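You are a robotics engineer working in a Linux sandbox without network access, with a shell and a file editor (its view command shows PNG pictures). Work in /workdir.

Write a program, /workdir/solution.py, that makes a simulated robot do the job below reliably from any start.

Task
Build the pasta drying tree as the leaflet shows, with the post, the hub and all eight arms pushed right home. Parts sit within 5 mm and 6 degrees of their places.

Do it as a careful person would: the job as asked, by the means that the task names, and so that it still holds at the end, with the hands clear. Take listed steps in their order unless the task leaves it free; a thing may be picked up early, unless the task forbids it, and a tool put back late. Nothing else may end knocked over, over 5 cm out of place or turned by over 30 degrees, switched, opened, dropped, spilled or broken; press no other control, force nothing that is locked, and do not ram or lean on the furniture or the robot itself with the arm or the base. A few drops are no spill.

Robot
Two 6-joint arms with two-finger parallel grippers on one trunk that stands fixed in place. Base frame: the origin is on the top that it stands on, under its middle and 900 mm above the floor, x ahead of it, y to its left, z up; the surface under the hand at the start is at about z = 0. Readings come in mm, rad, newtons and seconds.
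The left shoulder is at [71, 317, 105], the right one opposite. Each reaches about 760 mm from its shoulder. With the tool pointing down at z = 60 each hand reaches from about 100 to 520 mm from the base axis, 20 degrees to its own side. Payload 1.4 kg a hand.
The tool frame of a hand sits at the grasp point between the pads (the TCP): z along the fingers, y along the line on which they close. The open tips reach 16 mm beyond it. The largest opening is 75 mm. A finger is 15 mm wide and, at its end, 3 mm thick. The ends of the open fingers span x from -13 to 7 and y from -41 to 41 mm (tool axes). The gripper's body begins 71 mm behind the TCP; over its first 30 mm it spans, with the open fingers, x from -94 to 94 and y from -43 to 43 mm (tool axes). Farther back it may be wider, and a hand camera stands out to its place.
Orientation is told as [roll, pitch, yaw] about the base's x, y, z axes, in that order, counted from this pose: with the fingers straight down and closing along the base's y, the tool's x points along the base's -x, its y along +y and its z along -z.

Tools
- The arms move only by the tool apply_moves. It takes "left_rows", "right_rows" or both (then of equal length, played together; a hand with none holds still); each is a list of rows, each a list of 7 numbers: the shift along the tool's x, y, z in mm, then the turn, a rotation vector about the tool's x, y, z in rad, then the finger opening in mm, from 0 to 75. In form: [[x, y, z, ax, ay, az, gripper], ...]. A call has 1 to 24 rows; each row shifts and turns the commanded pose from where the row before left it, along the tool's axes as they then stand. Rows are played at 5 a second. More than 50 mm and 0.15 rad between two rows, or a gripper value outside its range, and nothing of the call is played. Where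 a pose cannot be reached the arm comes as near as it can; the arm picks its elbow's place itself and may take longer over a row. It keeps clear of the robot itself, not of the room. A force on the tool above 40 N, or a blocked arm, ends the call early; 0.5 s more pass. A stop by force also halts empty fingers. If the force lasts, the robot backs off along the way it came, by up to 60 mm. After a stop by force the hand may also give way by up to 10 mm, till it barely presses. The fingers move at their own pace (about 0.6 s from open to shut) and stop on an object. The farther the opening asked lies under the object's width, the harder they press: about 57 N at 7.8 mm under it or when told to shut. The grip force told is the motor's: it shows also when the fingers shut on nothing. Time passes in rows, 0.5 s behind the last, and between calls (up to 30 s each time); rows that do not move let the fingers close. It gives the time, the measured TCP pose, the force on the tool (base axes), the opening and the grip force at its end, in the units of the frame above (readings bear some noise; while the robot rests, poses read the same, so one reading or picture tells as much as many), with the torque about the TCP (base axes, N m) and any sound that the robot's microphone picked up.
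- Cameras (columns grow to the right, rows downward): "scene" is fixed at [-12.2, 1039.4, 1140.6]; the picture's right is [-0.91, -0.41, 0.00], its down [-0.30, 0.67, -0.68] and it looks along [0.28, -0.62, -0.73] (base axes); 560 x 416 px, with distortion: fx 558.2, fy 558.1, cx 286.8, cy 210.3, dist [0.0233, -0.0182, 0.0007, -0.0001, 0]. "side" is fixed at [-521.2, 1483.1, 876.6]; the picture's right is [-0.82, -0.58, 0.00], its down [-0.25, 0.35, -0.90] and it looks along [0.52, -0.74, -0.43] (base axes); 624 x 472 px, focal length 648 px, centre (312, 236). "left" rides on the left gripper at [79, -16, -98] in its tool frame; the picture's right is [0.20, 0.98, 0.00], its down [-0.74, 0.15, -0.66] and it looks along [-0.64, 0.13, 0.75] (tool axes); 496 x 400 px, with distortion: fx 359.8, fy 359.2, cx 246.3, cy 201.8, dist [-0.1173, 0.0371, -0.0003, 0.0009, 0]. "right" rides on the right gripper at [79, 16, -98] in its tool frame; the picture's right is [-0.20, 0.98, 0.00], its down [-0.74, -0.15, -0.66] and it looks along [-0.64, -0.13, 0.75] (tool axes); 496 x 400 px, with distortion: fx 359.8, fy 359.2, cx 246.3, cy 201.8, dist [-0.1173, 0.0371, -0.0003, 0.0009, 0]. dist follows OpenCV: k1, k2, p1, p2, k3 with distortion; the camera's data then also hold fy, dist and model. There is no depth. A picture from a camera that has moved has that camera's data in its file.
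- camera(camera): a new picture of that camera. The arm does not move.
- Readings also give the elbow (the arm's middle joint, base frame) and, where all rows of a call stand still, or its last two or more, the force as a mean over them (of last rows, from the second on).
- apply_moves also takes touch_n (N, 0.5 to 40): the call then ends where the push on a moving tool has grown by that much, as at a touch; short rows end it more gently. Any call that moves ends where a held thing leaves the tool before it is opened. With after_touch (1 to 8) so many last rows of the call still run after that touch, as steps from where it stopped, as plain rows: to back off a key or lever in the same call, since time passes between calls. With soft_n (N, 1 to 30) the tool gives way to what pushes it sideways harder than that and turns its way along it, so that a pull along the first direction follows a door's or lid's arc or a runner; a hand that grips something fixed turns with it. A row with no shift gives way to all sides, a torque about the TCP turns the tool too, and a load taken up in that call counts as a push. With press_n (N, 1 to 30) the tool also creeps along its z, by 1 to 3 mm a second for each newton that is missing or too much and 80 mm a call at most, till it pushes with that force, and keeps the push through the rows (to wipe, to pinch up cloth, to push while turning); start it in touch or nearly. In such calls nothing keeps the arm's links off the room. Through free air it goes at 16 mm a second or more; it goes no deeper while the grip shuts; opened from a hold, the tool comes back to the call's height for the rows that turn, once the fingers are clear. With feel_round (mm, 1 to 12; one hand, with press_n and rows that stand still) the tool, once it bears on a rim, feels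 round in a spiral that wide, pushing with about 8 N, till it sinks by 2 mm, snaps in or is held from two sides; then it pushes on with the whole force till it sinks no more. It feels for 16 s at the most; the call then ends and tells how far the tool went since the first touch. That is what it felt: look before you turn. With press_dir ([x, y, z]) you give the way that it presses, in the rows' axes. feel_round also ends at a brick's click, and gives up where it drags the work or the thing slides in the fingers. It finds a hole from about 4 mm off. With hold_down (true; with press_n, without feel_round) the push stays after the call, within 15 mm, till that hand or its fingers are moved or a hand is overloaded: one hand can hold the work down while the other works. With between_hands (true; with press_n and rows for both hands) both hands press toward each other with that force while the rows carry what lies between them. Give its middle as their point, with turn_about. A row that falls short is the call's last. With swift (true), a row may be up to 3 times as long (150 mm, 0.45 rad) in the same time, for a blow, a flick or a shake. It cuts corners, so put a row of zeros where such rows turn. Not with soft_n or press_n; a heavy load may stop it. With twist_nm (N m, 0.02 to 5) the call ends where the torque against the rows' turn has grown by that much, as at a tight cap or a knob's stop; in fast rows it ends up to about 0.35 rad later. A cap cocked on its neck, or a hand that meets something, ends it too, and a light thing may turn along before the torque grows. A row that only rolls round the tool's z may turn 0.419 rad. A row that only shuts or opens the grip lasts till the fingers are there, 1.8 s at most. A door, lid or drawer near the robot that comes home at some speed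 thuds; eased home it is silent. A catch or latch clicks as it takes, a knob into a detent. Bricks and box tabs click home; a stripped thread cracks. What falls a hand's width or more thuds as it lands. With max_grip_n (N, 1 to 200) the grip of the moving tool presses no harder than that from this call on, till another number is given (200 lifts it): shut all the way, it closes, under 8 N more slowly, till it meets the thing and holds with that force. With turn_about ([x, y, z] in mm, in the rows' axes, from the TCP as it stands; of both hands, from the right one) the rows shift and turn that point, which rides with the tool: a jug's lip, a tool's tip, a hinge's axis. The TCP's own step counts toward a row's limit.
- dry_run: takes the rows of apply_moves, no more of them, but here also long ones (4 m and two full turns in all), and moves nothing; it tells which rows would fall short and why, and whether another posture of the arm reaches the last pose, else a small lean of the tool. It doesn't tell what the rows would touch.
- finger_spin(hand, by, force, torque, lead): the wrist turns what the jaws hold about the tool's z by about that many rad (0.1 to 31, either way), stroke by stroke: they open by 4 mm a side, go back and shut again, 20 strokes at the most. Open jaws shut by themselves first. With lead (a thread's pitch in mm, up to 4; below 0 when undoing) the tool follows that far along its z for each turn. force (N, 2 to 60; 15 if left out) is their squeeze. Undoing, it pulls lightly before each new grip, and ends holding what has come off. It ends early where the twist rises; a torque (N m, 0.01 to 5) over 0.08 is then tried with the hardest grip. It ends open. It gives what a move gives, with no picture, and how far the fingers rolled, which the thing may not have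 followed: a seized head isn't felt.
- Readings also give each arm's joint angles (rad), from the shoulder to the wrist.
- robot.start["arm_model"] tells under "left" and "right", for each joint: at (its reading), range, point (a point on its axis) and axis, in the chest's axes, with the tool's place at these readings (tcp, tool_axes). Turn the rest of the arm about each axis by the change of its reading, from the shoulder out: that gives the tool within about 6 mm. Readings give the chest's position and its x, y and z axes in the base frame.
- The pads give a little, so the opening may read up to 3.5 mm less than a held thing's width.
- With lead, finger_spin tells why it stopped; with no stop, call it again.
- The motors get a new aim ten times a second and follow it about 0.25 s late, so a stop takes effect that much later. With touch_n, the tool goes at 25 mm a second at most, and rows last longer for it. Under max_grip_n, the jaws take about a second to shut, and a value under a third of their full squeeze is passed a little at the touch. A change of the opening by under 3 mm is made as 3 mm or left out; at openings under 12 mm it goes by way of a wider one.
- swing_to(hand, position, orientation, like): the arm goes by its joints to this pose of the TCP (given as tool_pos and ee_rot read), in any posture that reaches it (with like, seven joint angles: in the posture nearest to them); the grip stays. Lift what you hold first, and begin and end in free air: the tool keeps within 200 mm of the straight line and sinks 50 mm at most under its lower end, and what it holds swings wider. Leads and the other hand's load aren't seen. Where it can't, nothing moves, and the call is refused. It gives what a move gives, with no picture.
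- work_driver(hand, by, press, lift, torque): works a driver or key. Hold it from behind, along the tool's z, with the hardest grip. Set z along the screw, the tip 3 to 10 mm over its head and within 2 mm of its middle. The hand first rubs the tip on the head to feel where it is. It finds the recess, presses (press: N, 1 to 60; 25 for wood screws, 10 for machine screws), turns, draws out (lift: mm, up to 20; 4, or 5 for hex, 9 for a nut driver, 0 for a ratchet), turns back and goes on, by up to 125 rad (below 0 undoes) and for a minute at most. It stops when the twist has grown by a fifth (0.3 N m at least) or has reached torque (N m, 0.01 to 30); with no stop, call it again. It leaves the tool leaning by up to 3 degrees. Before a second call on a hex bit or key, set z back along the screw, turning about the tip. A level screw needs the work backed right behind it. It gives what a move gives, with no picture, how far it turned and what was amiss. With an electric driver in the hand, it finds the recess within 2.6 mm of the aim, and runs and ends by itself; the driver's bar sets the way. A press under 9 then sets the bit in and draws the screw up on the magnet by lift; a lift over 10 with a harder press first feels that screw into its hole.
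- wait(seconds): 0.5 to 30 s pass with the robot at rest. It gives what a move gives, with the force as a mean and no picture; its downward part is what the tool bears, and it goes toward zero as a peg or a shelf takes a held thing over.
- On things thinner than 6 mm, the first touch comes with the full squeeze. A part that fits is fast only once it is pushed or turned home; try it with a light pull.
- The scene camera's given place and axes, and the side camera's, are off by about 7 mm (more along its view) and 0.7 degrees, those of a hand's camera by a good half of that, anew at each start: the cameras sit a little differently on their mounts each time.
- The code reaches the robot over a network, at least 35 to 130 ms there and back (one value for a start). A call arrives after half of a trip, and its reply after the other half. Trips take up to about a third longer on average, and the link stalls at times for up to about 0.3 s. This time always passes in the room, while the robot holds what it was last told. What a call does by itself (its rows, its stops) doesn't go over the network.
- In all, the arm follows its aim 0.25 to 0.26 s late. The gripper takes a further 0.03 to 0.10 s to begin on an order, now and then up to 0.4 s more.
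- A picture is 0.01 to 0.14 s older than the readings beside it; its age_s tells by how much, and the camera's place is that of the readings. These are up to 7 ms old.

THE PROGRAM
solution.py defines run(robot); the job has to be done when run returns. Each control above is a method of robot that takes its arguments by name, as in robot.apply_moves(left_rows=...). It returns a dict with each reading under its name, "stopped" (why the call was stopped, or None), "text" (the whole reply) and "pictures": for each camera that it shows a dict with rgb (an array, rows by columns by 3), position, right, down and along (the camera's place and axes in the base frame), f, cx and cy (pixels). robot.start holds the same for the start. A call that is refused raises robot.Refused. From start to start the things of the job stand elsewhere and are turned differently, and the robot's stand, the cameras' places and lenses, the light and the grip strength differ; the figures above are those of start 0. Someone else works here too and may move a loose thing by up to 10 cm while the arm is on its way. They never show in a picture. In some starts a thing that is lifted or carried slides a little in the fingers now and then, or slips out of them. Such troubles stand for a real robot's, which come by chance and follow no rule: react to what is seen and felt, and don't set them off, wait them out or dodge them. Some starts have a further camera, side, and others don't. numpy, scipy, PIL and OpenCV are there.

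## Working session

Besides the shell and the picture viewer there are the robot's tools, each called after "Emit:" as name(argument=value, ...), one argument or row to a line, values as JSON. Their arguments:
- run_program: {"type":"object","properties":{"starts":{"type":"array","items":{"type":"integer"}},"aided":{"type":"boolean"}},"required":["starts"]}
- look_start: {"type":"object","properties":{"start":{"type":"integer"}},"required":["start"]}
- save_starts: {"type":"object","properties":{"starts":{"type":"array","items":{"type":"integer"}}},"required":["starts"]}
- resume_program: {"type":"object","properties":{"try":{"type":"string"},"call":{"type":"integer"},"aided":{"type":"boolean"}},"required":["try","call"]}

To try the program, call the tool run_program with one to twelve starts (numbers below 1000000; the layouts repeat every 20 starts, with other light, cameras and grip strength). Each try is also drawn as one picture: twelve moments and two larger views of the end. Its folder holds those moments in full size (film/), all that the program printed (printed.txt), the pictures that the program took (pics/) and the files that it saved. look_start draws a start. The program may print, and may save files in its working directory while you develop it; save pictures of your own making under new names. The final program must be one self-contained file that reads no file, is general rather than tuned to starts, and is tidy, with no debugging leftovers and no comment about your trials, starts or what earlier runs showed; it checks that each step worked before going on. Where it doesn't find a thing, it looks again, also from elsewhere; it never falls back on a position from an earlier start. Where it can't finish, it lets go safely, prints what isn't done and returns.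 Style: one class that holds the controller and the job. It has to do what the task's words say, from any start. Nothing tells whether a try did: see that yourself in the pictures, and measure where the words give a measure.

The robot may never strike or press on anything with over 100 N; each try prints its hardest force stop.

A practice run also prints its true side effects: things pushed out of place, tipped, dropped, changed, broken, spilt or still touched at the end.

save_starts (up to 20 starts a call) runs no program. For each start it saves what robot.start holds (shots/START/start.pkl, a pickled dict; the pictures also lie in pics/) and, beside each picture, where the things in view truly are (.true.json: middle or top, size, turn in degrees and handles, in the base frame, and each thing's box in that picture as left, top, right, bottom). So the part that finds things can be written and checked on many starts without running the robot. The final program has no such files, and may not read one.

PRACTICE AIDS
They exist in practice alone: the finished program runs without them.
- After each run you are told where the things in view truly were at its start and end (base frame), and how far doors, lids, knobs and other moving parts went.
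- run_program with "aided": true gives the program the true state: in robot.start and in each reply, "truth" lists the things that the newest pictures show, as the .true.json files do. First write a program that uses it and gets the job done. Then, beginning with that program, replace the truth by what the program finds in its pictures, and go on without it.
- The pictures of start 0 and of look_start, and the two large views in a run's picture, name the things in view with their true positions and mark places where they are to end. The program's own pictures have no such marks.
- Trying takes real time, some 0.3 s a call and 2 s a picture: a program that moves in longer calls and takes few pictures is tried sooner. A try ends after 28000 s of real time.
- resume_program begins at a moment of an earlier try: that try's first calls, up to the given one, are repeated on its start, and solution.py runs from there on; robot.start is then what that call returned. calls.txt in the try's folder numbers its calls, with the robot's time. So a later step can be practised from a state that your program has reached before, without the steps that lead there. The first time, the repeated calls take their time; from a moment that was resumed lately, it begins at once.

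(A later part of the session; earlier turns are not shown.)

View /workdir/tmp/m.png

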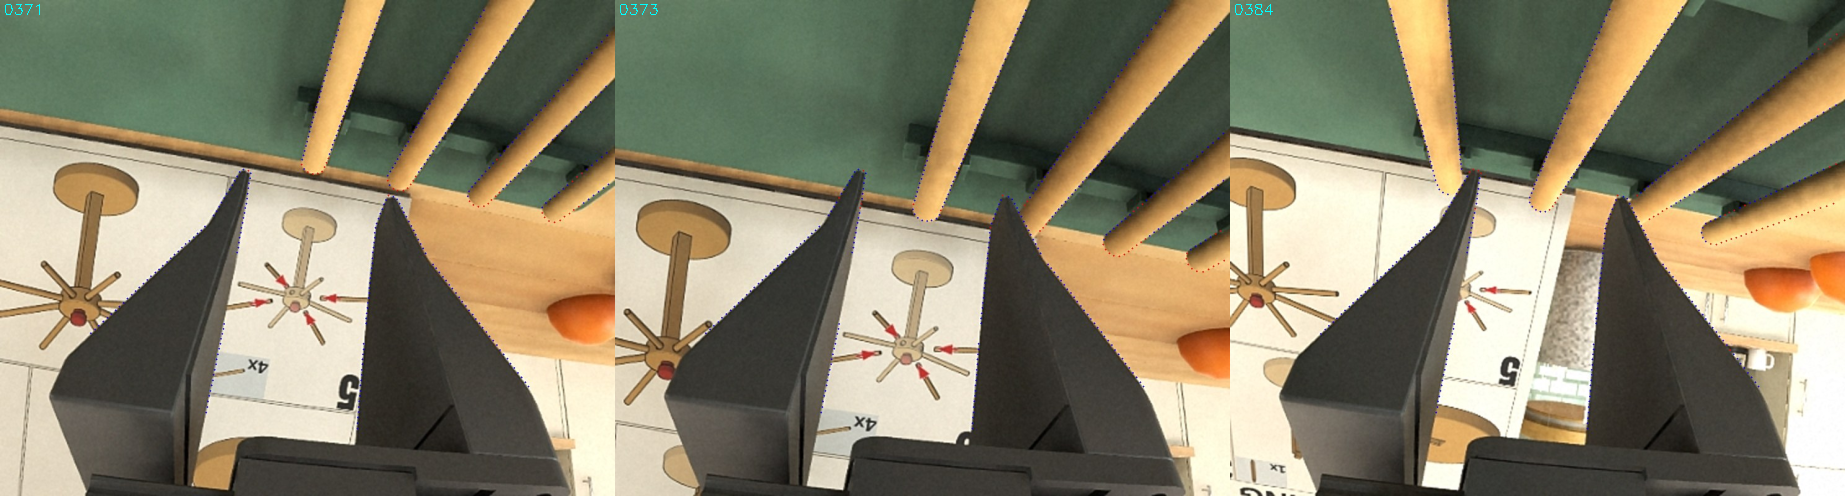

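```bash
cd /workdir; wc -l src/*.py dev/*.py; cat src/0_head.py src/1_kin.py
```

```text
   196 src/0_head.py
   177 src/1_kin.py
   403 src/2_vis.py
   217 src/3_move.py
   380 src/4_job.py
    26 dev/an1.py
    44 dev/an2.py
    57 dev/an3.py
    37 dev/an4.py
    48 dev/body.py
    25 dev/cal.py
    40 dev/cal2.py
    24 dev/cam.py
   105 dev/dbg.py
    14 dev/draw.py
    75 dev/fing.py
   141 dev/fit.py
    36 dev/fr1.py
    14 dev/fr2.py
     9 dev/fr3.py
    48 dev/k2.py
    90 dev/kin.py
  1373 dev/main.py
    49 dev/mock.py
    22 dev/mont.py
    21 dev/off.py
    33 dev/st1.py
    32 dev/st10.py
    12 dev/st11.py
    31 dev/st2.py
    34 dev/st3.py
    22 dev/st4.py
    30 dev/st5.py
    21 dev/st6.py
    39 dev/st7.py
    45 dev/st8.py
    24 dev/st9.py
    14 dev/truth.py
    72 dev/xp.py
  4080 total
"""Builds the pasta drying tree: post into foot, hub onto post, a cross of arms, then four more.

The robot's readings are some degrees off, so one Kalman filter holds the errors of both robot
arms and the poses of all parts, and fits the parts' outlines to every hand-camera picture. One
hand puts a part in while the other hand's camera watches it. The tree's arms are called rods
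here. Lengths are in mm, angles in rad.
"""
from types import SimpleNamespace

import cv2
import numpy as np
from numpy import pi, radians
from numpy.linalg import inv, norm
from scipy.optimize import linear_sum_assignment
from scipy.spatial.transform import Rotation

X, Y, Z = np.eye(3)
Rec = type('Rec', (SimpleNamespace,), {'__eq__': object.__eq__})  # a record, equal to itself alone


def pose(R=np.eye(3), p=(0, 0, 0)):
    """4 x 4 transform; like the helpers below it also takes stacks."""
    R, p = np.asarray(R, float), np.asarray(p, float)
    T = np.zeros(np.broadcast_shapes(R.shape[:-2], p.shape[:-1]) + (4, 4))
    T[..., :3, :3], T[..., :3, 3], T[..., 3, 3] = R, p, 1
    return T


def shift(p):
    return pose(p=p)


def spin(axis, angle):
    """Turn about X, Y or Z."""
    k = int(np.argmax(axis))
    i, j = (k + 1) % 3, (k + 2) % 3
    T = np.zeros(np.shape(angle) + (4, 4))
    T[..., k, k] = T[..., 3, 3] = 1
    T[..., i, i] = T[..., j, j] = np.cos(angle)
    T[..., j, i], T[..., i, j] = np.sin(angle), -np.sin(angle)
    return T


def twist(v):
    """Transform from a shift and a rotation vector."""
    v = np.array(v, float)
    return pose(Rotation.from_rotvec(v[..., 3:]).as_matrix(), v[..., :3])


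def untwist(T):
    return np.concatenate([T[..., :3, 3], Rotation.from_matrix(T[..., :3, :3]).as_rotvec()], -1)


def screw(T):
    """Maps a small twist in frame T to the same motion in the base frame."""
    R = T[:3, :3]
    return np.block([[R, np.cross(np.eye(3), T[:3, 3]) @ R], [np.zeros((3, 3)), R]])


def carry(T, points):
    return np.asarray(points, float) @ T[..., :3, :3].swapaxes(-1, -2) + T[..., None, :3, 3]


def unit(v):
    return v / (norm(v, axis=-1, keepdims=True) + 1e-12)


def wrap(angle, period=2 * pi):
    return (angle + period / 2) % period - period / 2


def beads(a, b, radius):
    """Spheres (x, y, z, radius) strung from a to b."""
    n = int(np.ceil(norm(np.subtract(b, a)) / max(1.1 * radius, 10))) + 1
    return np.c_[np.linspace(a, b, n), np.full(n, radius)]


def carry_balls(T, balls):
    radii = np.broadcast_to(balls[:, 3:], T.shape[:-2] + (len(balls), 1))
    return np.concatenate([carry(T, balls[:, :3]), radii], -1)


def ring(radius, z, n):
    a = np.arange(n) * 2 * pi / n
    return np.c_[radius * np.cos(a), radius * np.sin(a), np.full(n, z)]


def square(half, z):
    return np.array([[half, half, z], [-half, half, z], [-half, -half, z], [half, -half, z]])


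def disc(radius, z0, z1, bevel, n=48):
    """Corners of a cylinder with rounded rims."""
    steps = [(bevel, 0), (0.3 * bevel, 0.3 * bevel), (0, bevel)]
    return np.vstack([ring(radius - a, z, n) for a, b in steps for z in (z0 + b, z1 - b)])


def bar(half, z0, z1, bevel):
    """Corners of a square bar with bevelled edges."""
    low = half - bevel
    return np.vstack([square(1, z + s * dz) * [a, b, 1] for z, s in ((z0, 1), (z1, -1))
                      for a, b, dz in ((low, low, 0), (half, low, bevel), (low, half, bevel))])


def bar_grips(depth, alongs):
    """Tool poses on a bar that lies with its x up."""
    along, pitch, flip = np.reshape(np.meshgrid(alongs, np.arange(-45, 46, 7.5), (0, pi)), (3, -1))
    return shift(depth * X + np.outer(along, Z)) @ spin(Y, -pi / 2 - radians(pitch)) @ spin(Z, flip)


def knob_grips():
    heading, pitch = radians(np.reshape(np.meshgrid(np.arange(0, 45, 7.5), (45, 50, 55, 60)), (2, -1)))
    return shift(53 * Z) @ spin(Z, heading) @ spin(Y, pi - pitch)


DOWN = spin(Y, pi)

# The kit. Each part goes into its seat along its own -z, by its depth, with the point lead ahead.
BOARD = 8.0
FOOT_HEIGHT = 26.0
SHOULDER, TENON = 110.0, 20.0
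HUB_RADIUS, HUB_HEIGHT, HOLE_LEVEL, HOLE_DEPTH = 40.0, 34.0, 18.4, 22.0
KNOB_LEVEL = 51.0
ROD_HALF = 85.0
HOLE_FRAMES = (spin(Z, np.arange(8) * pi / 4) @ shift([HUB_RADIUS, 0, HOLE_LEVEL])
               @ spin(Y, radians(82)))
RACK_RAILS = np.vstack([beads([-6, -30, z], [-6, 30, z], 4) for z in (-55, 55)])  # about a rod on it
KIT = {
    'foot': Rec(solids=[('wood', disc(80, 0, FOOT_HEIGHT, 2, 96))],
                holes=[(shift(FOOT_HEIGHT * Z), square(8.3, -0.6))],
                hull=[(80, 0, FOOT_HEIGHT)], balls=np.c_[ring(66, 13, 24), np.full(24, 14)]),
    'post': Rec(solids=[('wood', bar(12, -SHOULDER, SHOULDER, 1.1)),
                        ('wood', bar(8.2, SHOULDER, SHOULDER + TENON, 0.8)),
                        ('wood', bar(8.2, -SHOULDER - TENON, -SHOULDER, 0.8))],
                holes=[], hull=[(15, -130, 130)], balls=beads(-117 * Z, 117 * Z, 15),
                grips=bar_grips(6.5, (-30, -15, 0, 15, 30)), width=24, opening=55,
                lead=-SHOULDER - TENON, depth=TENON, push=3.0),
    'hub': Rec(solids=[('wood', disc(HUB_RADIUS, 0, HUB_HEIGHT, 2.2)),
                       ('red', np.vstack([ring(11, 42, 32), disc(15, 44, 60, 2.8, 32)])),
                       ('mask', disc(11, HUB_HEIGHT, 43, 0, 12))],
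               holes=[(T, ring(6.25, -1.8, 16)) for T in HOLE_FRAMES] + [(DOWN, square(8.3, -0.6))],
               hull=[(HUB_RADIUS, 0, HUB_HEIGHT), (15, HUB_HEIGHT, 60)],
               balls=np.c_[ring(24, 17, 8), np.full(8, 19)],
               grips=knob_grips(), width=30, opening=55, lead=0, depth=TENON, push=3.0),
    'rod': Rec(solids=[('wood', disc(6, -ROD_HALF, ROD_HALF, 1.5, 24))],
               holes=[], hull=[(6, -ROD_HALF, ROD_HALF)], balls=beads(-80 * Z, 80 * Z, 7),
               grips=bar_grips(5, (-12, 0, 12, 24, 36)), width=12, opening=42,
               lead=-ROD_HALF, depth=HOLE_DEPTH, push=1.5),
}

# The robot.
WORKPLACE = np.array([365, 195, BOARD])  # where both hands reach and see all round the tree
JOINTS = [0, 1, 3, 4, 5, 6]
AXES = [Z, Y, Y, Y, Z, X]
LEVERS = np.array([400, 450, 350, 240, 170, 110.0])  # mm of hand travel per rad
MASSES = [(1, 1.24, [132, 0, 0]), (2, 0.85, [126, 0, 0]), (3, 0.46, [52, 0, 30]),
          (4, 0.35, [25, 0, 0]), (6, 0.65, [-38, 0, -85])]  # frame, kg, centre
# Sections of a finger: x from, x to, inner and outer face (from the opening), z.
FINGER = [(-5.6, 6.5, 0.2, 3.0, 16), (-28.8, 6.8, 0.8, 7.6, -11.2), (-62, 7, 3.3, 23.5, -50),
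          (-80, 8, 3.3, 26, -71)]
# Spread of an arm's errors. Per joint: offset, give per N m, play under gravity, play by the
# way it last moved, and a rest that changes with posture. Then base, camera mount, edge bias.
ARM_ERRORS = np.r_[radians([1.2, 1.2, 1.2, 2.2, 2.2, 2.2]),
                   radians([0.05, 0.08, 0.08, 0.2, 0.35, 0.6]), radians([0.15] * 6),
                   radians([0.05] * 6), radians([0.05, 0.05, 0.05, 0.12, 0.12, 0.12]),
                   [8] * 3, radians([0.6] * 3), 2.6, 2.6, 4.2, radians([0.25] * 3), 0.2]
USUAL_ERRORS = np.r_[np.zeros(6), radians([0, 0.04, 0.04, 0.45, 0.75, 0.3]),
                     radians([0, 0, 0, 0.1, 0.15, 0.05]), radians([-0.09, -0.04, 0, 0, 0, -0.02]),
                     np.zeros(19)]
DRIFT, BASE, MOUNT, BIAS = np.arange(24, 30), np.arange(30, 36), np.arange(36, 42), 42


class TreeBuilder:
    """The controller and the job."""

    def __init__(self, robot):
        self.robot = robot
        self.rng = np.random.default_rng(0)
        self.size = 0
        self.left, self.right = self.arms = [self.make_arm(name) for name in ('left', 'right')]
        kinds = ['foot', 'post', 'hub'] + ['rod'] * 8
        self.parts = [Rec(name=f'{kind} {k}', kind=kind, slots=self.reserve(6), T=None, parent=None)
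                      for k, kind in enumerate(kinds)]
        self.foot, self.post, self.hub, *self.rods = self.parts
        self.places, self.job = self.make_places(), None
        self.cov = np.zeros((self.size, self.size))
        for arm in self.arms:
            self.cov[arm.slots, arm.slots] = ARM_ERRORS ** 2
        self.bench = np.array([[0, -250], [470, 620.0]])  # corners of the area free of clutter
        self.note(robot.start)

    def reserve(self, n):
        """Indices of n new entries in the filter's state."""
        self.size += n
        return np.arange(self.size - n, self.size)

    # ---------------------------------------------------------------- kinematics

    def make_arm(self, name):
        """Link lengths, joint limits and collision spheres from the robot's own arm model."""
        start = self.robot.start
        model = {key: np.array(value) for key, value in start['arm_model'][name].items()}
        chest = pose(np.array(start['chest axes']).T, start['chest position'])
        point = carry(chest, model['point'][JOINTS])
        axis = unit(model['axis'][JOINTS] @ chest[:3, :3].T)
        tool = chest @ twist(untwist(pose(model['tool_axes'].T, model['tcp'])))
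        wrist = point[5] + axis[5] * ((point[4] - point[5]) @ axis[5])
        lengths = [norm((point[1] - point[0])[:2]), norm(point[2] - point[1]),
                   norm(point[3] - point[2]), norm(wrist - point[3]), 0]
        flange = spin(Y, pi / 2) @ shift((tool[:3, 3] - wrist) @ tool[:3, :3])
        links = [shift([*point[0][:2], point[1][2]])] + [shift(d * X) for d in lengths] + [flange]
        arm = Rec(name=name, kind='hand', links=links, slots=self.reserve(len(ARM_ERRORS)),
                  errors=USUAL_ERRORS.copy(), way=np.zeros(6), trim=np.zeros(6), grip=75.0, held=None)
        q = self.solve(arm, tool)
        frames = self.chain(arm, q)
        sign = np.sign([frames[k][:3, :3] @ AXES[k] @ axis[k] for k in range(6)])
        arm.limits = np.sort(q + sign * (model['range'][JOINTS].T - model['at'][JOINTS]), 0)
        arm.limits[0, 2] = radians(8)  # the elbow stays bent one way
        upper, fore, hand = lengths[1:4]
        knee = [14, 0, 58]
        arm.balls = [beads([0, 0, -85], [15, 0, 0], 45), beads(40 * X, upper * X, 38),
                     np.vstack([beads(0 * X, knee, 42), beads(knee, fore * X, 34)]),
                     np.vstack([beads(-12 * Y, 12 * Y, 36), beads(35 * X, hand * X, 36),
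                                beads([hand, 0, 45], [hand, 0, 62], 37)])]
        reading = self.reading(start, name)
        arm.lens = inv(reading) @ self.camera_pose(start['pictures'][name])
        arm.q = arm.goal = arm.sent = self.solve(arm, reading)
        return arm

    @staticmethod
    def reading(reply, name):
        turn = Rotation.from_euler('xyz', reply[name + '_ee_rot']).as_matrix()
        return pose(turn, reply[name + '_tool_pos']) @ DOWN

    @staticmethod
    def camera_pose(picture):
        axes = np.array([picture['right'], picture['down'], picture['along']]).T
        return twist(untwist(pose(axes, picture['position'])))

    @staticmethod
    def chain(arm, q, T=np.eye(4)):
        """Frames of the six links and the tool of a flawless arm."""
        frames = []
        for k in range(6):
            T = T @ arm.links[k] @ spin(AXES[k], q[..., k])
            frames.append(T)
        return frames + [T @ arm.links[6]]

    @staticmethod
    def solve(arm, T):
        """Joint angles of a flawless arm; out of reach, the elbow comes out straight."""
        wrist = T @ inv(arm.links[6])
        x, y, z = np.moveaxis(wrist[..., :3, 3] - arm.links[0][:3, 3], -1, 0)
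        azimuth = np.arctan2(y, x)
        R = spin(Z, -azimuth) @ wrist
        yaw, pitch = np.arcsin(R[..., 1, 0].clip(-1, 1)), np.arctan2(-R[..., 2, 0], R[..., 0, 0])
        offset, upper, fore, hand = (link[0, 3] for link in arm.links[1:5])
        r, z = np.hypot(x, y) - offset - hand * np.cos(pitch), z + hand * np.sin(pitch)
        bend = np.arccos(np.clip((r * r + z * z - upper ** 2 - fore ** 2) / (2 * upper * fore), -1, 1))
        lift = -np.arctan2(z, r) - np.arctan2(fore * np.sin(bend), upper + fore * np.cos(bend))
        R = spin(Z, -yaw) @ spin(Y, -pitch) @ R
        roll = np.arctan2(R[..., 2, 1], R[..., 1, 1])
        return np.stack([azimuth, lift, bend, pitch - lift - bend, yaw, roll], -1)

    @staticmethod
    def torques(frames, point, force):
        """Joint torques (N m) from a force at a point."""
        return np.stack([(np.cross(point - F[..., :3, 3], force) * (F[..., :3, :3] @ a)).sum(-1)
                         for F, a in zip(frames, AXES)], -1) / 1000

    def error_terms(self, arm, q):
        """What the five kinds of joint error are multiplied by."""
        frames = self.chain(arm, q)
        torque = sum(
            self.torques(frames, carry(frames[k], [centre])[..., 0, :], -9.81 * mass * Z)
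            * (np.arange(6) <= k) for k, mass, centre in MASSES)
        return np.stack(np.broadcast_arrays(1.0, torque, np.tanh(torque / 0.05), arm.way, 1.0), -2)

    def joint_errors(self, arm, q):
        return (self.error_terms(arm, q) * arm.errors[:30].reshape(5, 6)).sum(-2)

    @staticmethod
    def base(arm):
        return arm.links[0] @ twist(arm.errors[BASE]) @ inv(arm.links[0])

    def frames(self, arm, q):
        """Where the links and the tool truly are at the reading q."""
        return self.chain(arm, q + self.joint_errors(arm, q), self.base(arm))

    def aim(self, arm, T):
        """The reading at which the tool truly is at T."""
        q = self.solve(arm, inv(self.base(arm)) @ T)
        return q - self.joint_errors(arm, q - self.joint_errors(arm, q))

    @staticmethod
    def slack(arm, q):
        """Angle left to the nearest joint limit. The wrist also keeps ahead of the base's axis."""
        lengths = [link[0, 3] for link in arm.links[1:5]]
        ahead = lengths[0] + np.cos(np.cumsum(q[..., 1:4], -1)) @ lengths[1:]
        return np.minimum(np.minimum(q - arm.limits[0], arm.limits[1] - q).min(-1), (ahead - 30) / 300)

    # ---------------------------------------------------------------- the filter

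    def where(self, thing):
        """Pose of a hand or a part. A part's T is relative to the hand or part that bears it."""
        if thing is None:
            return np.eye(4)
        if thing.kind == 'hand':
            return self.frames(thing, thing.q)[6]
        return self.where(thing.parent) @ thing.T

    def eye(self, arm):
        return self.where(arm) @ self.mount(arm)

    @staticmethod
    def mount(arm):
        return arm.lens @ twist(arm.errors[MOUNT])

    def motion(self, thing):
        """How a hand or part moves with each entry of the state (6 x size)."""
        if thing is not None and thing.kind != 'hand':
            G = self.motion(thing.parent)
            G[:, thing.slots] += screw(self.where(thing))
            return G
        G = np.zeros((6, self.size))
        if thing is not None:
            joints = np.array([screw(F)[:, 3:] @ a for F, a in zip(self.frames(thing, thing.q), AXES)])
            G[:, thing.slots[:30]] = np.tile(joints.T, 5) * self.error_terms(thing, thing.q).ravel()
            G[:, thing.slots[BASE]] = screw(thing.links[0])
        return G

    def nudge(self, step):
        for arm in self.arms:
            arm.errors = arm.errors + step[arm.slots]
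        for part in self.known():
            part.T = part.T @ twist(step[part.slots])

    def known(self):
        return [part for part in self.parts if part.T is not None]

    def put(self, part, parent, T, mm, degrees):
        """Starts a part afresh at T on its parent, with this spread along and about its axes."""
        part.parent, part.T = parent, T
        self.cov[part.slots] = self.cov[:, part.slots] = 0
        self.loosen(part, mm, degrees)

    def attach(self, part, parent, turn=np.eye(4)):
        """Lets another hand or part bear a part. A turn renames the axes of a symmetric part."""
        T = self.where(part) @ turn
        A = np.eye(self.size)
        A[part.slots] = inv(screw(T)) @ (self.motion(part) - self.motion(parent))
        self.cov = A @ self.cov @ A.T
        part.parent, part.T = parent, inv(self.where(parent)) @ T

    def loosen(self, part, mm, degrees, about=np.eye(4)):
        """Allows for the part having moved, along and about the axes of a frame on it."""
        spread = screw(about) * np.r_[np.ones(3) * mm, np.ones(3) * radians(degrees)]
        self.cov[np.ix_(part.slots, part.slots)] += spread @ spread.T

    def note(self, reply):
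        """Takes in new readings. An arm that has moved forgets its posture-bound error."""
        self.reply = reply
        for arm in self.arms:
            q = self.solve(arm, self.reading(reply, arm.name))
            keep = np.exp(-norm(q - arm.q) / 0.8)
            slots = arm.slots[DRIFT]
            self.cov[slots] *= keep
            self.cov[:, slots] *= keep
            self.cov[slots, slots] += (1 - keep ** 2) * ARM_ERRORS[DRIFT] ** 2
            arm.errors[DRIFT] *= keep
            arm.way = np.clip(arm.way + (q - arm.q) / radians(0.15), -1, 1)
            arm.q, arm.width = q, reply[arm.name + '_gripper_width']
```

```bash
cd /workdir; cat src/2_vis.py
```

```text
    # ---------------------------------------------------------------- vision

    @staticmethod
    def shot(arm, picture):
        image = picture['rgb'].astype(np.float32)
        return Rec(arm=arm, image=image, holes=True, size=np.array(image.shape[1::-1]), f=picture['f'],
                   focal=np.array([picture['f'], picture.get('fy', picture['f'])]),
                   centre=np.array([picture['cx'], picture['cy']]),
                   dist=picture.get('dist', np.zeros(5)))

    @staticmethod
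    def pixels(shot, points):
        """Pixels of points in the camera's frame."""
        x, y = np.moveaxis(points[..., :2] / np.maximum(points[..., 2:], 1), -1, 0)
        k1, k2, p1, p2, k3 = shot.dist
        r = np.minimum(x * x + y * y, 1.5)
        gain = 1 + r * (k1 + r * (k2 + r * k3))
        return shot.centre + shot.focal * np.stack([x * gain + 2 * p1 * x * y + p2 * (r + 2 * x * x),
                                                    y * gain + 2 * p2 * x * y + p1 * (r + 2 * y * y)], -1)

    @staticmethod
    def colours(shot, pixels):
        u, v = np.moveaxis(pixels.astype(np.float32), -1, 0)
        return cv2.remap(shot.image, u.copy(), v.copy(), cv2.INTER_LINEAR, borderMode=cv2.BORDER_REPLICATE)

    @staticmethod
    def likeness(kind, colours):
        """A measure that is higher on that kind of surface than around it."""
        red, green, blue = np.moveaxis(colours, -1, 0)
        if kind == 'wood':
            return 3 * (red - (green + blue) / 2) / (red + green + blue + 60)
        if kind == 'red':
            return 3 * (red - green) / (red + green + blue + 60)
        return -0.5 * np.log(colours.max(-1) + 30)

    @staticmethod
    def finger_solids(width):
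        """Three convex pieces for each finger, and the gripper's body."""
        solids = [np.array([[x, side * (width / 2 + y), z] for x0, x1, y0, y1, z in FINGER[k:k + 2]
                            for x, y in ((x0, y0), (x1, y0), (x1, y1), (x0, (y0 + y1) / 2 - 1.4))])
                  for side in (-1, 1) for k in range(3)]
        return solids + [np.vstack([square(1, z) * [54, 66, 1] - 40 * X for z in (-66, -90)])]

    @staticmethod
    def hull(points):
        """The outline of a convex solid in the camera's frame, as far as it is in front."""
        front, back = points[points[:, 2] >= 15], points[points[:, 2] < 15]
        if len(front) < 3:
            return None
        if len(back):
            a, b = (side[::1 + len(side) // 40] for side in (front, back))
            ways = b[:, None] - a
            front = np.vstack([front, *(a + ways * (15 - a[:, 2:]) / ways[..., 2:])])
        flat = (1000 * front[:, :2] / front[:, 2:]).astype(np.float32)
        return front[cv2.convexHull(flat, returnPoints=False)[:, 0]]

    @staticmethod
    def beyond(outline, points):
        """How far (rad) points are seen outside an outline."""
        sides = unit(np.cross(np.roll(outline, -1, 0), outline))
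        return (unit(points) @ sides.T).max(1)

    @staticmethod
    def trace(outline, step):
        """Points along an outline, evenly spaced as seen, and the outline's direction there."""
        ahead = np.roll(outline, -1, 0)
        lengths = norm(unit(ahead) - unit(outline), axis=1)
        ends = np.cumsum(lengths)
        at = np.arange(step / 2, ends[-1], step)
        k = np.searchsorted(ends, at)
        t = 1 - (ends[k] - at) / lengths[k]
        a, b = norm(outline[k], axis=1), norm(ahead[k], axis=1)
        t = t * a / (t * a + (1 - t) * b)
        return outline[k] + t[:, None] * (ahead - outline)[k], unit(ahead - outline)[k]

    def outlines(self, shot):
        """Outlines of the own fingers and of all parts and their holes, in the camera's frame."""
        arm = shot.arm
        view, found = inv(self.eye(arm)), []
        for k, solid in enumerate(self.finger_solids(arm.width)):
            kind = 'finger' if k in (0, 1, 3, 4) else 'mask'
            found.append((arm, kind, self.hull(carry(inv(self.mount(arm)), solid))))
        for part in self.known():
            T = view @ self.where(part)
            for kind, solid in KIT[part.kind].solids:
                behind = kind == 'red' and inv(T)[2, 3] < HOLE_LEVEL
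                found.append((part, 'mask' if behind else kind, self.hull(carry(T, solid))))
            for face, rim in KIT[part.kind].holes:
                face = T @ face
                if shot.holes and face[2, 3] > 40 and unit(face[:3, 3]) @ face[:3, 2] < -0.4:
                    found.append((part, 'hole', self.hull(carry(face, rim))))
        return [Rec(owner=owner, kind=kind, line=line) for owner, kind, line in found
                if line is not None and len(line) > 2]

    @staticmethod
    def screened(eye, points, balls):
        """Which points are hidden from the eye by spheres."""
        points, centres = points - eye, balls[:, :3] - eye
        ahead = unit(points) @ centres.T
        along = np.clip(ahead, 0, norm(points, axis=1)[:, None])
        return ((centres ** 2).sum(1) + along ** 2 - 2 * along * ahead < (balls[:, 3] + 1) ** 2).any(1)

    def in_view(self, shot, points):
        """Which points lie in the picture and not behind a robot arm."""
        pixels = self.pixels(shot, points)
        seen = (points[:, 2] > 20) & (pixels > 4).all(1) & (pixels < shot.size - 5).all(1)
        arm, other = shot.arm, self.other(shot.arm)
        balls = np.vstack(self.balls(arm, arm.q)[:2] + self.balls(other, other.q, other.width))
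        seen[seen] = ~self.screened(0, points[seen], carry_balls(inv(self.eye(arm)), balls))
        return seen

    def edges(self, shot, things):
        """Visible edge points of these things, each with how it shifts across the edge."""
        arm, outlines = shot.arm, self.outlines(shot)
        eye, eye_motion, edges = self.eye(arm), self.motion(arm), []
        eye_motion[:, arm.slots[MOUNT]] = screw(eye)
        for shape in outlines:
            if shape.kind == 'mask' or shape.owner not in things:
                continue
            points, ways = self.trace(shape.line, (2.5 if shape.kind == 'hole' else 4) / shot.f)
            seen = self.in_view(shot, points)
            for other in outlines:
                if other is not shape and seen.any() and self.may_hide(other, shape):
                    margin = 5 if other.owner is arm and shape.owner is not arm else 2.5
                    seen[seen] = self.beyond(other.line, points[seen]) > margin / shot.f
            if not seen.any():
                continue
            points, ways = points[seen], ways[seen]
            pixels = self.pixels(shot, points)
            slopes = np.stack([(self.pixels(shot, points + 0.01 * a) - pixels) / 0.01 for a in (X, Y, Z)], -1)
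            normals = unit(np.einsum('nij,nj->ni', slopes, ways))[:, ::-1] * [1, -1]
            push = np.einsum('ni,nij->nj', normals, slopes) @ eye[:3, :3].T
            J = np.c_[push, np.cross(carry(eye, points), push)] @ (self.motion(shape.owner) - eye_motion)
            bias = shape.kind in ('wood', 'red')
            J[:, arm.slots[BIAS]] = bias
            noise = np.hypot(0.3, (0.4 if shape.kind == 'hole' else 0.12) * shot.f / points[:, 2])
            edges.append(Rec(owner=shape.owner, kind=shape.kind, normals=normals, J=J, noise=noise, points=points,
                             pixels=pixels + normals * bias * arm.errors[BIAS]))
        return edges

    @staticmethod
    def may_hide(other, shape):
        """Whether an edge is of no use where it overlaps this other outline."""
        if other.kind == 'hole':
            return False
        if shape.kind == 'finger':
            return other.owner is shape.owner
        if shape.kind in ('hole', 'red'):
            return other.owner is not shape.owner and (
                other.owner.kind != 'foot' and (other.owner.kind, shape.owner.kind) != ('post', 'hub'))
        return True

    def profiles(self, shot, edge, reach):
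        """Colours across an edge at half-pixel steps, and how like an edge each step is."""
        steps = np.arange(-2 * reach - 5, 2 * reach + 6) / 2
        across = edge.pixels[:, None] + steps[:, None] * edge.normals[:, None]
        aside = (edge.normals[:, ::-1] * [1, -1])[:, None]
        colours = sum(self.colours(shot, across + k * aside) for k in (-1, 0, 1)) / 3
        like = self.likeness(edge.kind, colours)
        return colours, like[:, 3:-7] - like[:, 7:-3]

    def locate_edge(self, shot, edge, reach):
        """Sets how far out each point's edge is in the picture, and whether there is one."""
        colours, response = self.profiles(shot, edge, reach)
        steps = np.arange(-2 * reach, 2 * reach + 1) / 2
        best = (response * np.exp(-0.5 * (steps / reach) ** 2)).argmax(1)
        rows = np.arange(len(best))
        window = colours[rows[:, None], best[:, None] + np.arange(11)]
        inner, outer = window[:, :2].mean(1), window[:, -2:].mean(1)
        change = inner - outer
        share = np.einsum('nkc,nc->nk', window[:, 2:-2] - outer[:, None], change)
        share /= (change ** 2).sum(1)[:, None] + 1e-6
        edge.offset = steps[best] - 1.75 + 0.5 * share.clip(-0.1, 1.1).sum(1)
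        found = (response[rows, best] > 0.09) & (norm(change, axis=1) > 22)
        edge.found = found & (sum(np.roll(found, k) for k in range(-3, 4)) >= 6)
        edge.wooden = self.likeness('wood', colours[:, [0, -1]]) > 0.16

    def lock_on(self, shot, edges):
        """The likeliest change of state that lays uncertain edges on those of the picture."""
        J = np.vstack([edge.J for edge in edges])
        values, vectors = np.linalg.eigh(self.cov)
        root = vectors * np.sqrt(values.clip(0))
        U, S, Vt = np.linalg.svd(J @ root, full_matrices=False)
        moves, reach = (U * S)[:, :8], 45
        spread = norm(moves, axis=1).max()
        if spread < 2:
            return np.zeros(self.size)
        response = np.vstack([self.profiles(shot, edge, reach)[1] for edge in edges]).clip(0, 0.25)
        mean, scatter = np.zeros(moves.shape[1]), 1.3 * np.eye(moves.shape[1])
        for blur in np.geomspace(max(spread / 3, 2), 1.5, 5):
            smooth = cv2.dilate(response.astype(np.float32), np.ones((1, int(blur) * 2 + 1)))
            smooth = cv2.GaussianBlur(smooth, (0, 1), blur)
            draws = mean + self.rng.normal(size=(1500, len(mean))) @ scatter
            draws[0] = mean
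            index = np.rint(2 * (draws @ moves.T + reach)).astype(int).clip(0, 4 * reach)
            score = smooth[np.arange(len(J)), index].sum(1) - 0.15 * (draws ** 2).sum(1)
            elite = draws[np.argsort(-score)[:30]]
            mean, scatter = elite[0], np.linalg.cholesky(np.cov(elite.T) + 1e-4 * np.eye(len(mean))).T
        return root @ (mean @ Vt[:len(mean)])

    def align(self, shot, things, search):
        """Moves the state until the things' edges match. Gives the edges and the new covariance."""
        total, cov = np.zeros(self.size), self.cov
        edges = self.edges(shot, things)
        if search and edges:
            total = self.lock_on(shot, edges)
            self.nudge(total)
        for reach in (9, 6, 4, 3, 3):
            edges = self.edges(shot, things)
            if not edges:
                break
            for edge in edges:
                self.locate_edge(shot, edge, reach)
            J, offset, noise = (np.concatenate([getattr(edge, key) for edge in edges])
                                for key in ('J', 'offset', 'noise'))
            trust = np.concatenate([edge.found / (3 + edge.found.sum() / 25) for edge in edges])
            member = np.repeat(np.eye(len(edges)), [len(edge.J) for edge in edges], 0)
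            step = np.zeros(self.size)
            for width in np.geomspace(reach / 2, max(0.7, reach / 6), 3):
                weight = trust / (noise * (1 + ((offset - J @ step) / np.hypot(width, noise)) ** 2)) ** 2
                # Each outline may also seem a third of a pixel too fat or thin as a whole.
                shared = member * weight[:, None]
                gain = J.T * weight - (J.T @ shared / (shared.sum(0) + 9)) @ shared.T
                info = gain @ J
                cov = np.linalg.solve(np.eye(self.size) + self.cov @ info, self.cov)
                step = cov @ (gain @ offset + info @ total) - total
            self.nudge(step)
            total += step
        return edges, (cov + cov.T) / 2

    def snapshot(self):
        return self.cov.copy(), [arm.errors for arm in self.arms], [part.T for part in self.parts]

    def restore(self, snapshot):
        self.cov = snapshot[0].copy()
        for arm, errors in zip(self.arms, snapshot[1]):
            arm.errors = errors
        for part, T in zip(self.parts, snapshot[2]):
            part.T = T

    def fit(self, shot, things, search=True, strict=False):
        """Updates the filter from a picture. Gives the things that it confirms and refutes."""
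        before, things, refuted = self.snapshot(), list(things), []
        while True:
            edges, cov = self.align(shot, things, search)
            support = np.array([self.support(thing, edges, strict) for thing in things])
            if not (support < (0.8 if strict else 0.55)).any():
                self.cov = cov
                return [thing for thing, share in zip(things, support) if share > 0], refuted
            refuted.append(things.pop(np.nanargmin(support)))
            self.restore(before)

    @staticmethod
    def support(thing, edges, strict):
        """The share of a thing's outline that is there, leaving out wood seen against wood.
        A bar's sides fit anywhere along it, so its ends count apart."""
        hits, counts = np.zeros(2), np.zeros(2)
        for edge in (edge for edge in edges if edge.owner is thing):
            hit = edge.found & (abs(edge.offset) < 0.8 + edge.noise)
            counted = hit | ~edge.wooden.all(1) if edge.kind == 'wood' else hit
            end = abs(edge.J[:, thing.slots[2]]) > 0.25 if thing.kind in ('post', 'rod') else hit
            hits += hit.sum(), (edge.found & (abs(edge.offset) < 2.5) & end).sum()
            counts += counted.sum(), (counted & end).sum()
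        if counts[0] < (30 if strict else 12):
            return np.nan
        if hits[1] < 2 and (strict or counts[1] > 5):
            return 0
        return hits[0] / counts[0]

    def best_pose(self, shot, part, poses):
        """Of poses with the same outline, takes the one whose holes the picture shows best."""
        scores = []
        for part.T in poses:
            rims = [self.profiles(shot, edge, 2)[1].max(1).clip(0, 0.25)
                    for edge in self.edges(shot, [part]) if edge.kind == 'hole']
            scores.append(np.concatenate(rims + [np.zeros(10)]).mean())
        part.T = poses[np.argmax(scores)]
        return max(scores) - min(scores)

    def top_view(self, shot, level, kind):
        """The picture laid flat at a height, 2 mm a cell: +1 on that kind of surface, -1 on
        its ground, 0 where it is hidden or shows a known part. Also gives the place of cell (0, 0)."""
        grid = np.stack(np.broadcast_arrays(np.arange(40, 700, 2.0), np.arange(-560, 900, 2.0)[:, None],
                                            level), -1)
        points = carry(inv(self.eye(shot.arm)), grid)
        coarse = points[1::3, 1::3]
        free = self.in_view(shot, coarse.reshape(-1, 3)).reshape(coarse.shape[:2])
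        free = np.pad(np.kron(free, np.ones((3, 3), bool)), (0, 2))[:len(grid), :grid.shape[1]]
        for shape in self.outlines(shot):
            if shape.kind != 'hole':
                free[free] = self.beyond(shape.line, points[free]) > 3 / shot.f
        colours = self.colours(shot, self.pixels(shot, points))
        like = self.likeness(kind, colours)
        if kind == 'wood':
            green = -self.likeness('red', colours)
            flat = free * (np.clip(10 * like - 0.5, 0, 1) - np.clip(15 * green - 0.6, 0, 1))
        else:
            flat = free * np.clip(10 * like - 5.5, -1, 1)
        x, y, w, h = cv2.boundingRect(free.astype(np.uint8))
        return flat[y:y + max(h, 1), x:x + max(w, 1)].astype(np.float32), grid[y, x]

    def spot_round(self, shot, level, kind, radius):
        """The best guess, if any, for the middle of a disc at this height."""
        flat, corner = self.top_view(shot, level, kind)
        r = 2 * np.hypot(*np.mgrid[-60:61, -60:61]) / radius
        core, rim = (cv2.filter2D(flat, -1, mask / mask.sum(), borderType=cv2.BORDER_CONSTANT)
                     for mask in (r < 0.9, (r > 1.1) & (r < 1.1 + 16 / radius)))
        score = (core - rim) * (core > 0.55) * (rim < -0.35)
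        row, column = np.unravel_index(score.argmax(), score.shape)
        return [corner + [2 * column, 2 * row, 0]] if score.max() > 0 else []

    def spot_bars(self, shot, level, length, width):
        """Guesses for the poses of bars that lie at this height, best first."""
        flat, corner = self.top_view(shot, level, 'wood')
        size, middle = int(np.hypot(*flat.shape)) + 60, (np.array(flat.shape[::-1]) - 1) / 2
        guesses = []
        for yaw in np.arange(0, pi, radians(2.5)):
            back = 1.0 * spin(Z, yaw)[:2, :3]
            back[:, 2] = middle - back[:, :2].sum(1) * size / 2
            turned = cv2.warpAffine(flat, back, (size, size), flags=cv2.INTER_LINEAR | cv2.WARP_INVERSE_MAP)
            strip, tip = cv2.blur(turned, (length // 4 * 2 - 1, 3)), cv2.blur(turned, (5, 3))
            aside, ahead = int(0.4 * width + 2), length // 4 + 3
            flanks = -np.maximum(np.roll(strip, aside, 0), np.roll(strip, -aside, 0))
            ends = sum(np.roll(tip, k * (ahead - 7), 1) - np.roll(tip, k * ahead, 1) for k in (-1, 1))
            score = (np.minimum(strip, flanks) + 0.1 * ends) * (ends > 1) * (flanks > 0.3) * (strip > 0.45)
            for row, column in np.argwhere((score > 0) & (score == cv2.dilate(score, np.ones((15, 41))))):
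                centre = corner + np.r_[2 * back @ [column, row, 1], 0]
                guesses.append((score[row, column], shift(centre) @ spin(Z, yaw) @ spin(Y, pi / 2)))
        best = []
        for _, T in sorted(guesses, key=lambda guess: -guess[0]):
            if all(norm(carry(inv(other), [T[:3, 3]])[0] / [99, 20, length / 2]) > 1 for other in best):
                best.append(T)
        return best

    def discover(self, shot):
        """Searches a picture for the parts whose place isn't known."""
        for kind in KIT:
            missing = [part for part in self.parts if part.kind == kind and part.T is None]
            if not missing:
                continue
            if kind == 'foot':
                guesses = [shift(p - 20 * Z) for p in self.spot_round(shot, BOARD + 20, 'wood', 80)]
            elif kind == 'hub':
                guesses = [shift(p - KNOB_LEVEL * Z)
                           for p in self.spot_round(shot, BOARD + KNOB_LEVEL, 'red', 15)]
            else:
                guesses = self.spot_bars(shot, BOARD + 12, *((260, 24) if kind == 'post' else (170, 12)))
            for T in guesses:
                if missing and self.adopt(shot, missing[0], T):
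                    missing.pop(0)

    def adopt(self, shot, part, T):
        """Tries a guess for a part that lies loose, and keeps it if the picture bears it out."""
        before = self.snapshot()
        height, tilt = (0.5, 0.15) if part.kind == 'foot' else (6, 2)
        self.put(part, None, T, 0, 0)
        self.loosen(part, [25, 25, height], [tilt, tilt, 8], about=pose(T[:3, :3].T))
        shot.holes = False
        good = part in self.fit(shot, [part], search=False, strict=True)[0]
        shot.holes = True
        if good and part.kind in ('foot', 'hub'):
            period = pi / 2 if part.kind == 'foot' else pi / 4
            good = self.best_pose(shot, part, part.T @ spin(Z, np.arange(-8, 8) / 16 * period)) > 0.03
            good = good and part in self.fit(shot, [part], search=False)[0]
        if not good:
            self.restore(before)
        return good

    def root(self, part):
        """The lowest part of those that are joined with this one."""
        return self.root(part.parent) if part.parent in self.parts else part

    def shake(self, part, mm):
        """Allows for a part having slid in the fingers, or on the board."""
        if part.parent:
            self.loosen(part, np.array([1, 0.05, 1]) * mm, np.array([0.15, 1.2, 0.15]) * mm, inv(part.T))
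        else:
            level = pose(self.where(part)[:3, :3].T)
            self.loosen(part, np.array([1, 1, 0.02]) * mm, np.array([0.02, 0.02, 0.5]) * mm, level)

    def snap(self, arm):
        return self.shot(arm, self.robot.camera(camera=arm.name)['pictures'][arm.name])

    def look(self, arm):
        """Takes a picture, updates all that it shows, and gives the parts that it confirms.
        A part that isn't where it was is sought close by; a loose one is else forgotten."""
        shot = self.snap(arm)
        seen, refuted = self.fit(shot, self.known())
        for root in [part for part in self.parts if part in map(self.root, refuted)]:
            before = self.snapshot()
            family = [part for part in self.known() if self.root(part) is root]
            self.shake(root, 6)
            found, missed = self.fit(shot, family)
            if any(part in found for part in refuted):
                seen += found
            else:
                self.restore(before)
                if family == [root] and root.parent is None:
                    root.T = None
        missing = [part for part in self.parts if part.T is None]
        self.discover(shot)
        return seen + [part for part in missing if part.T is not None]
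```

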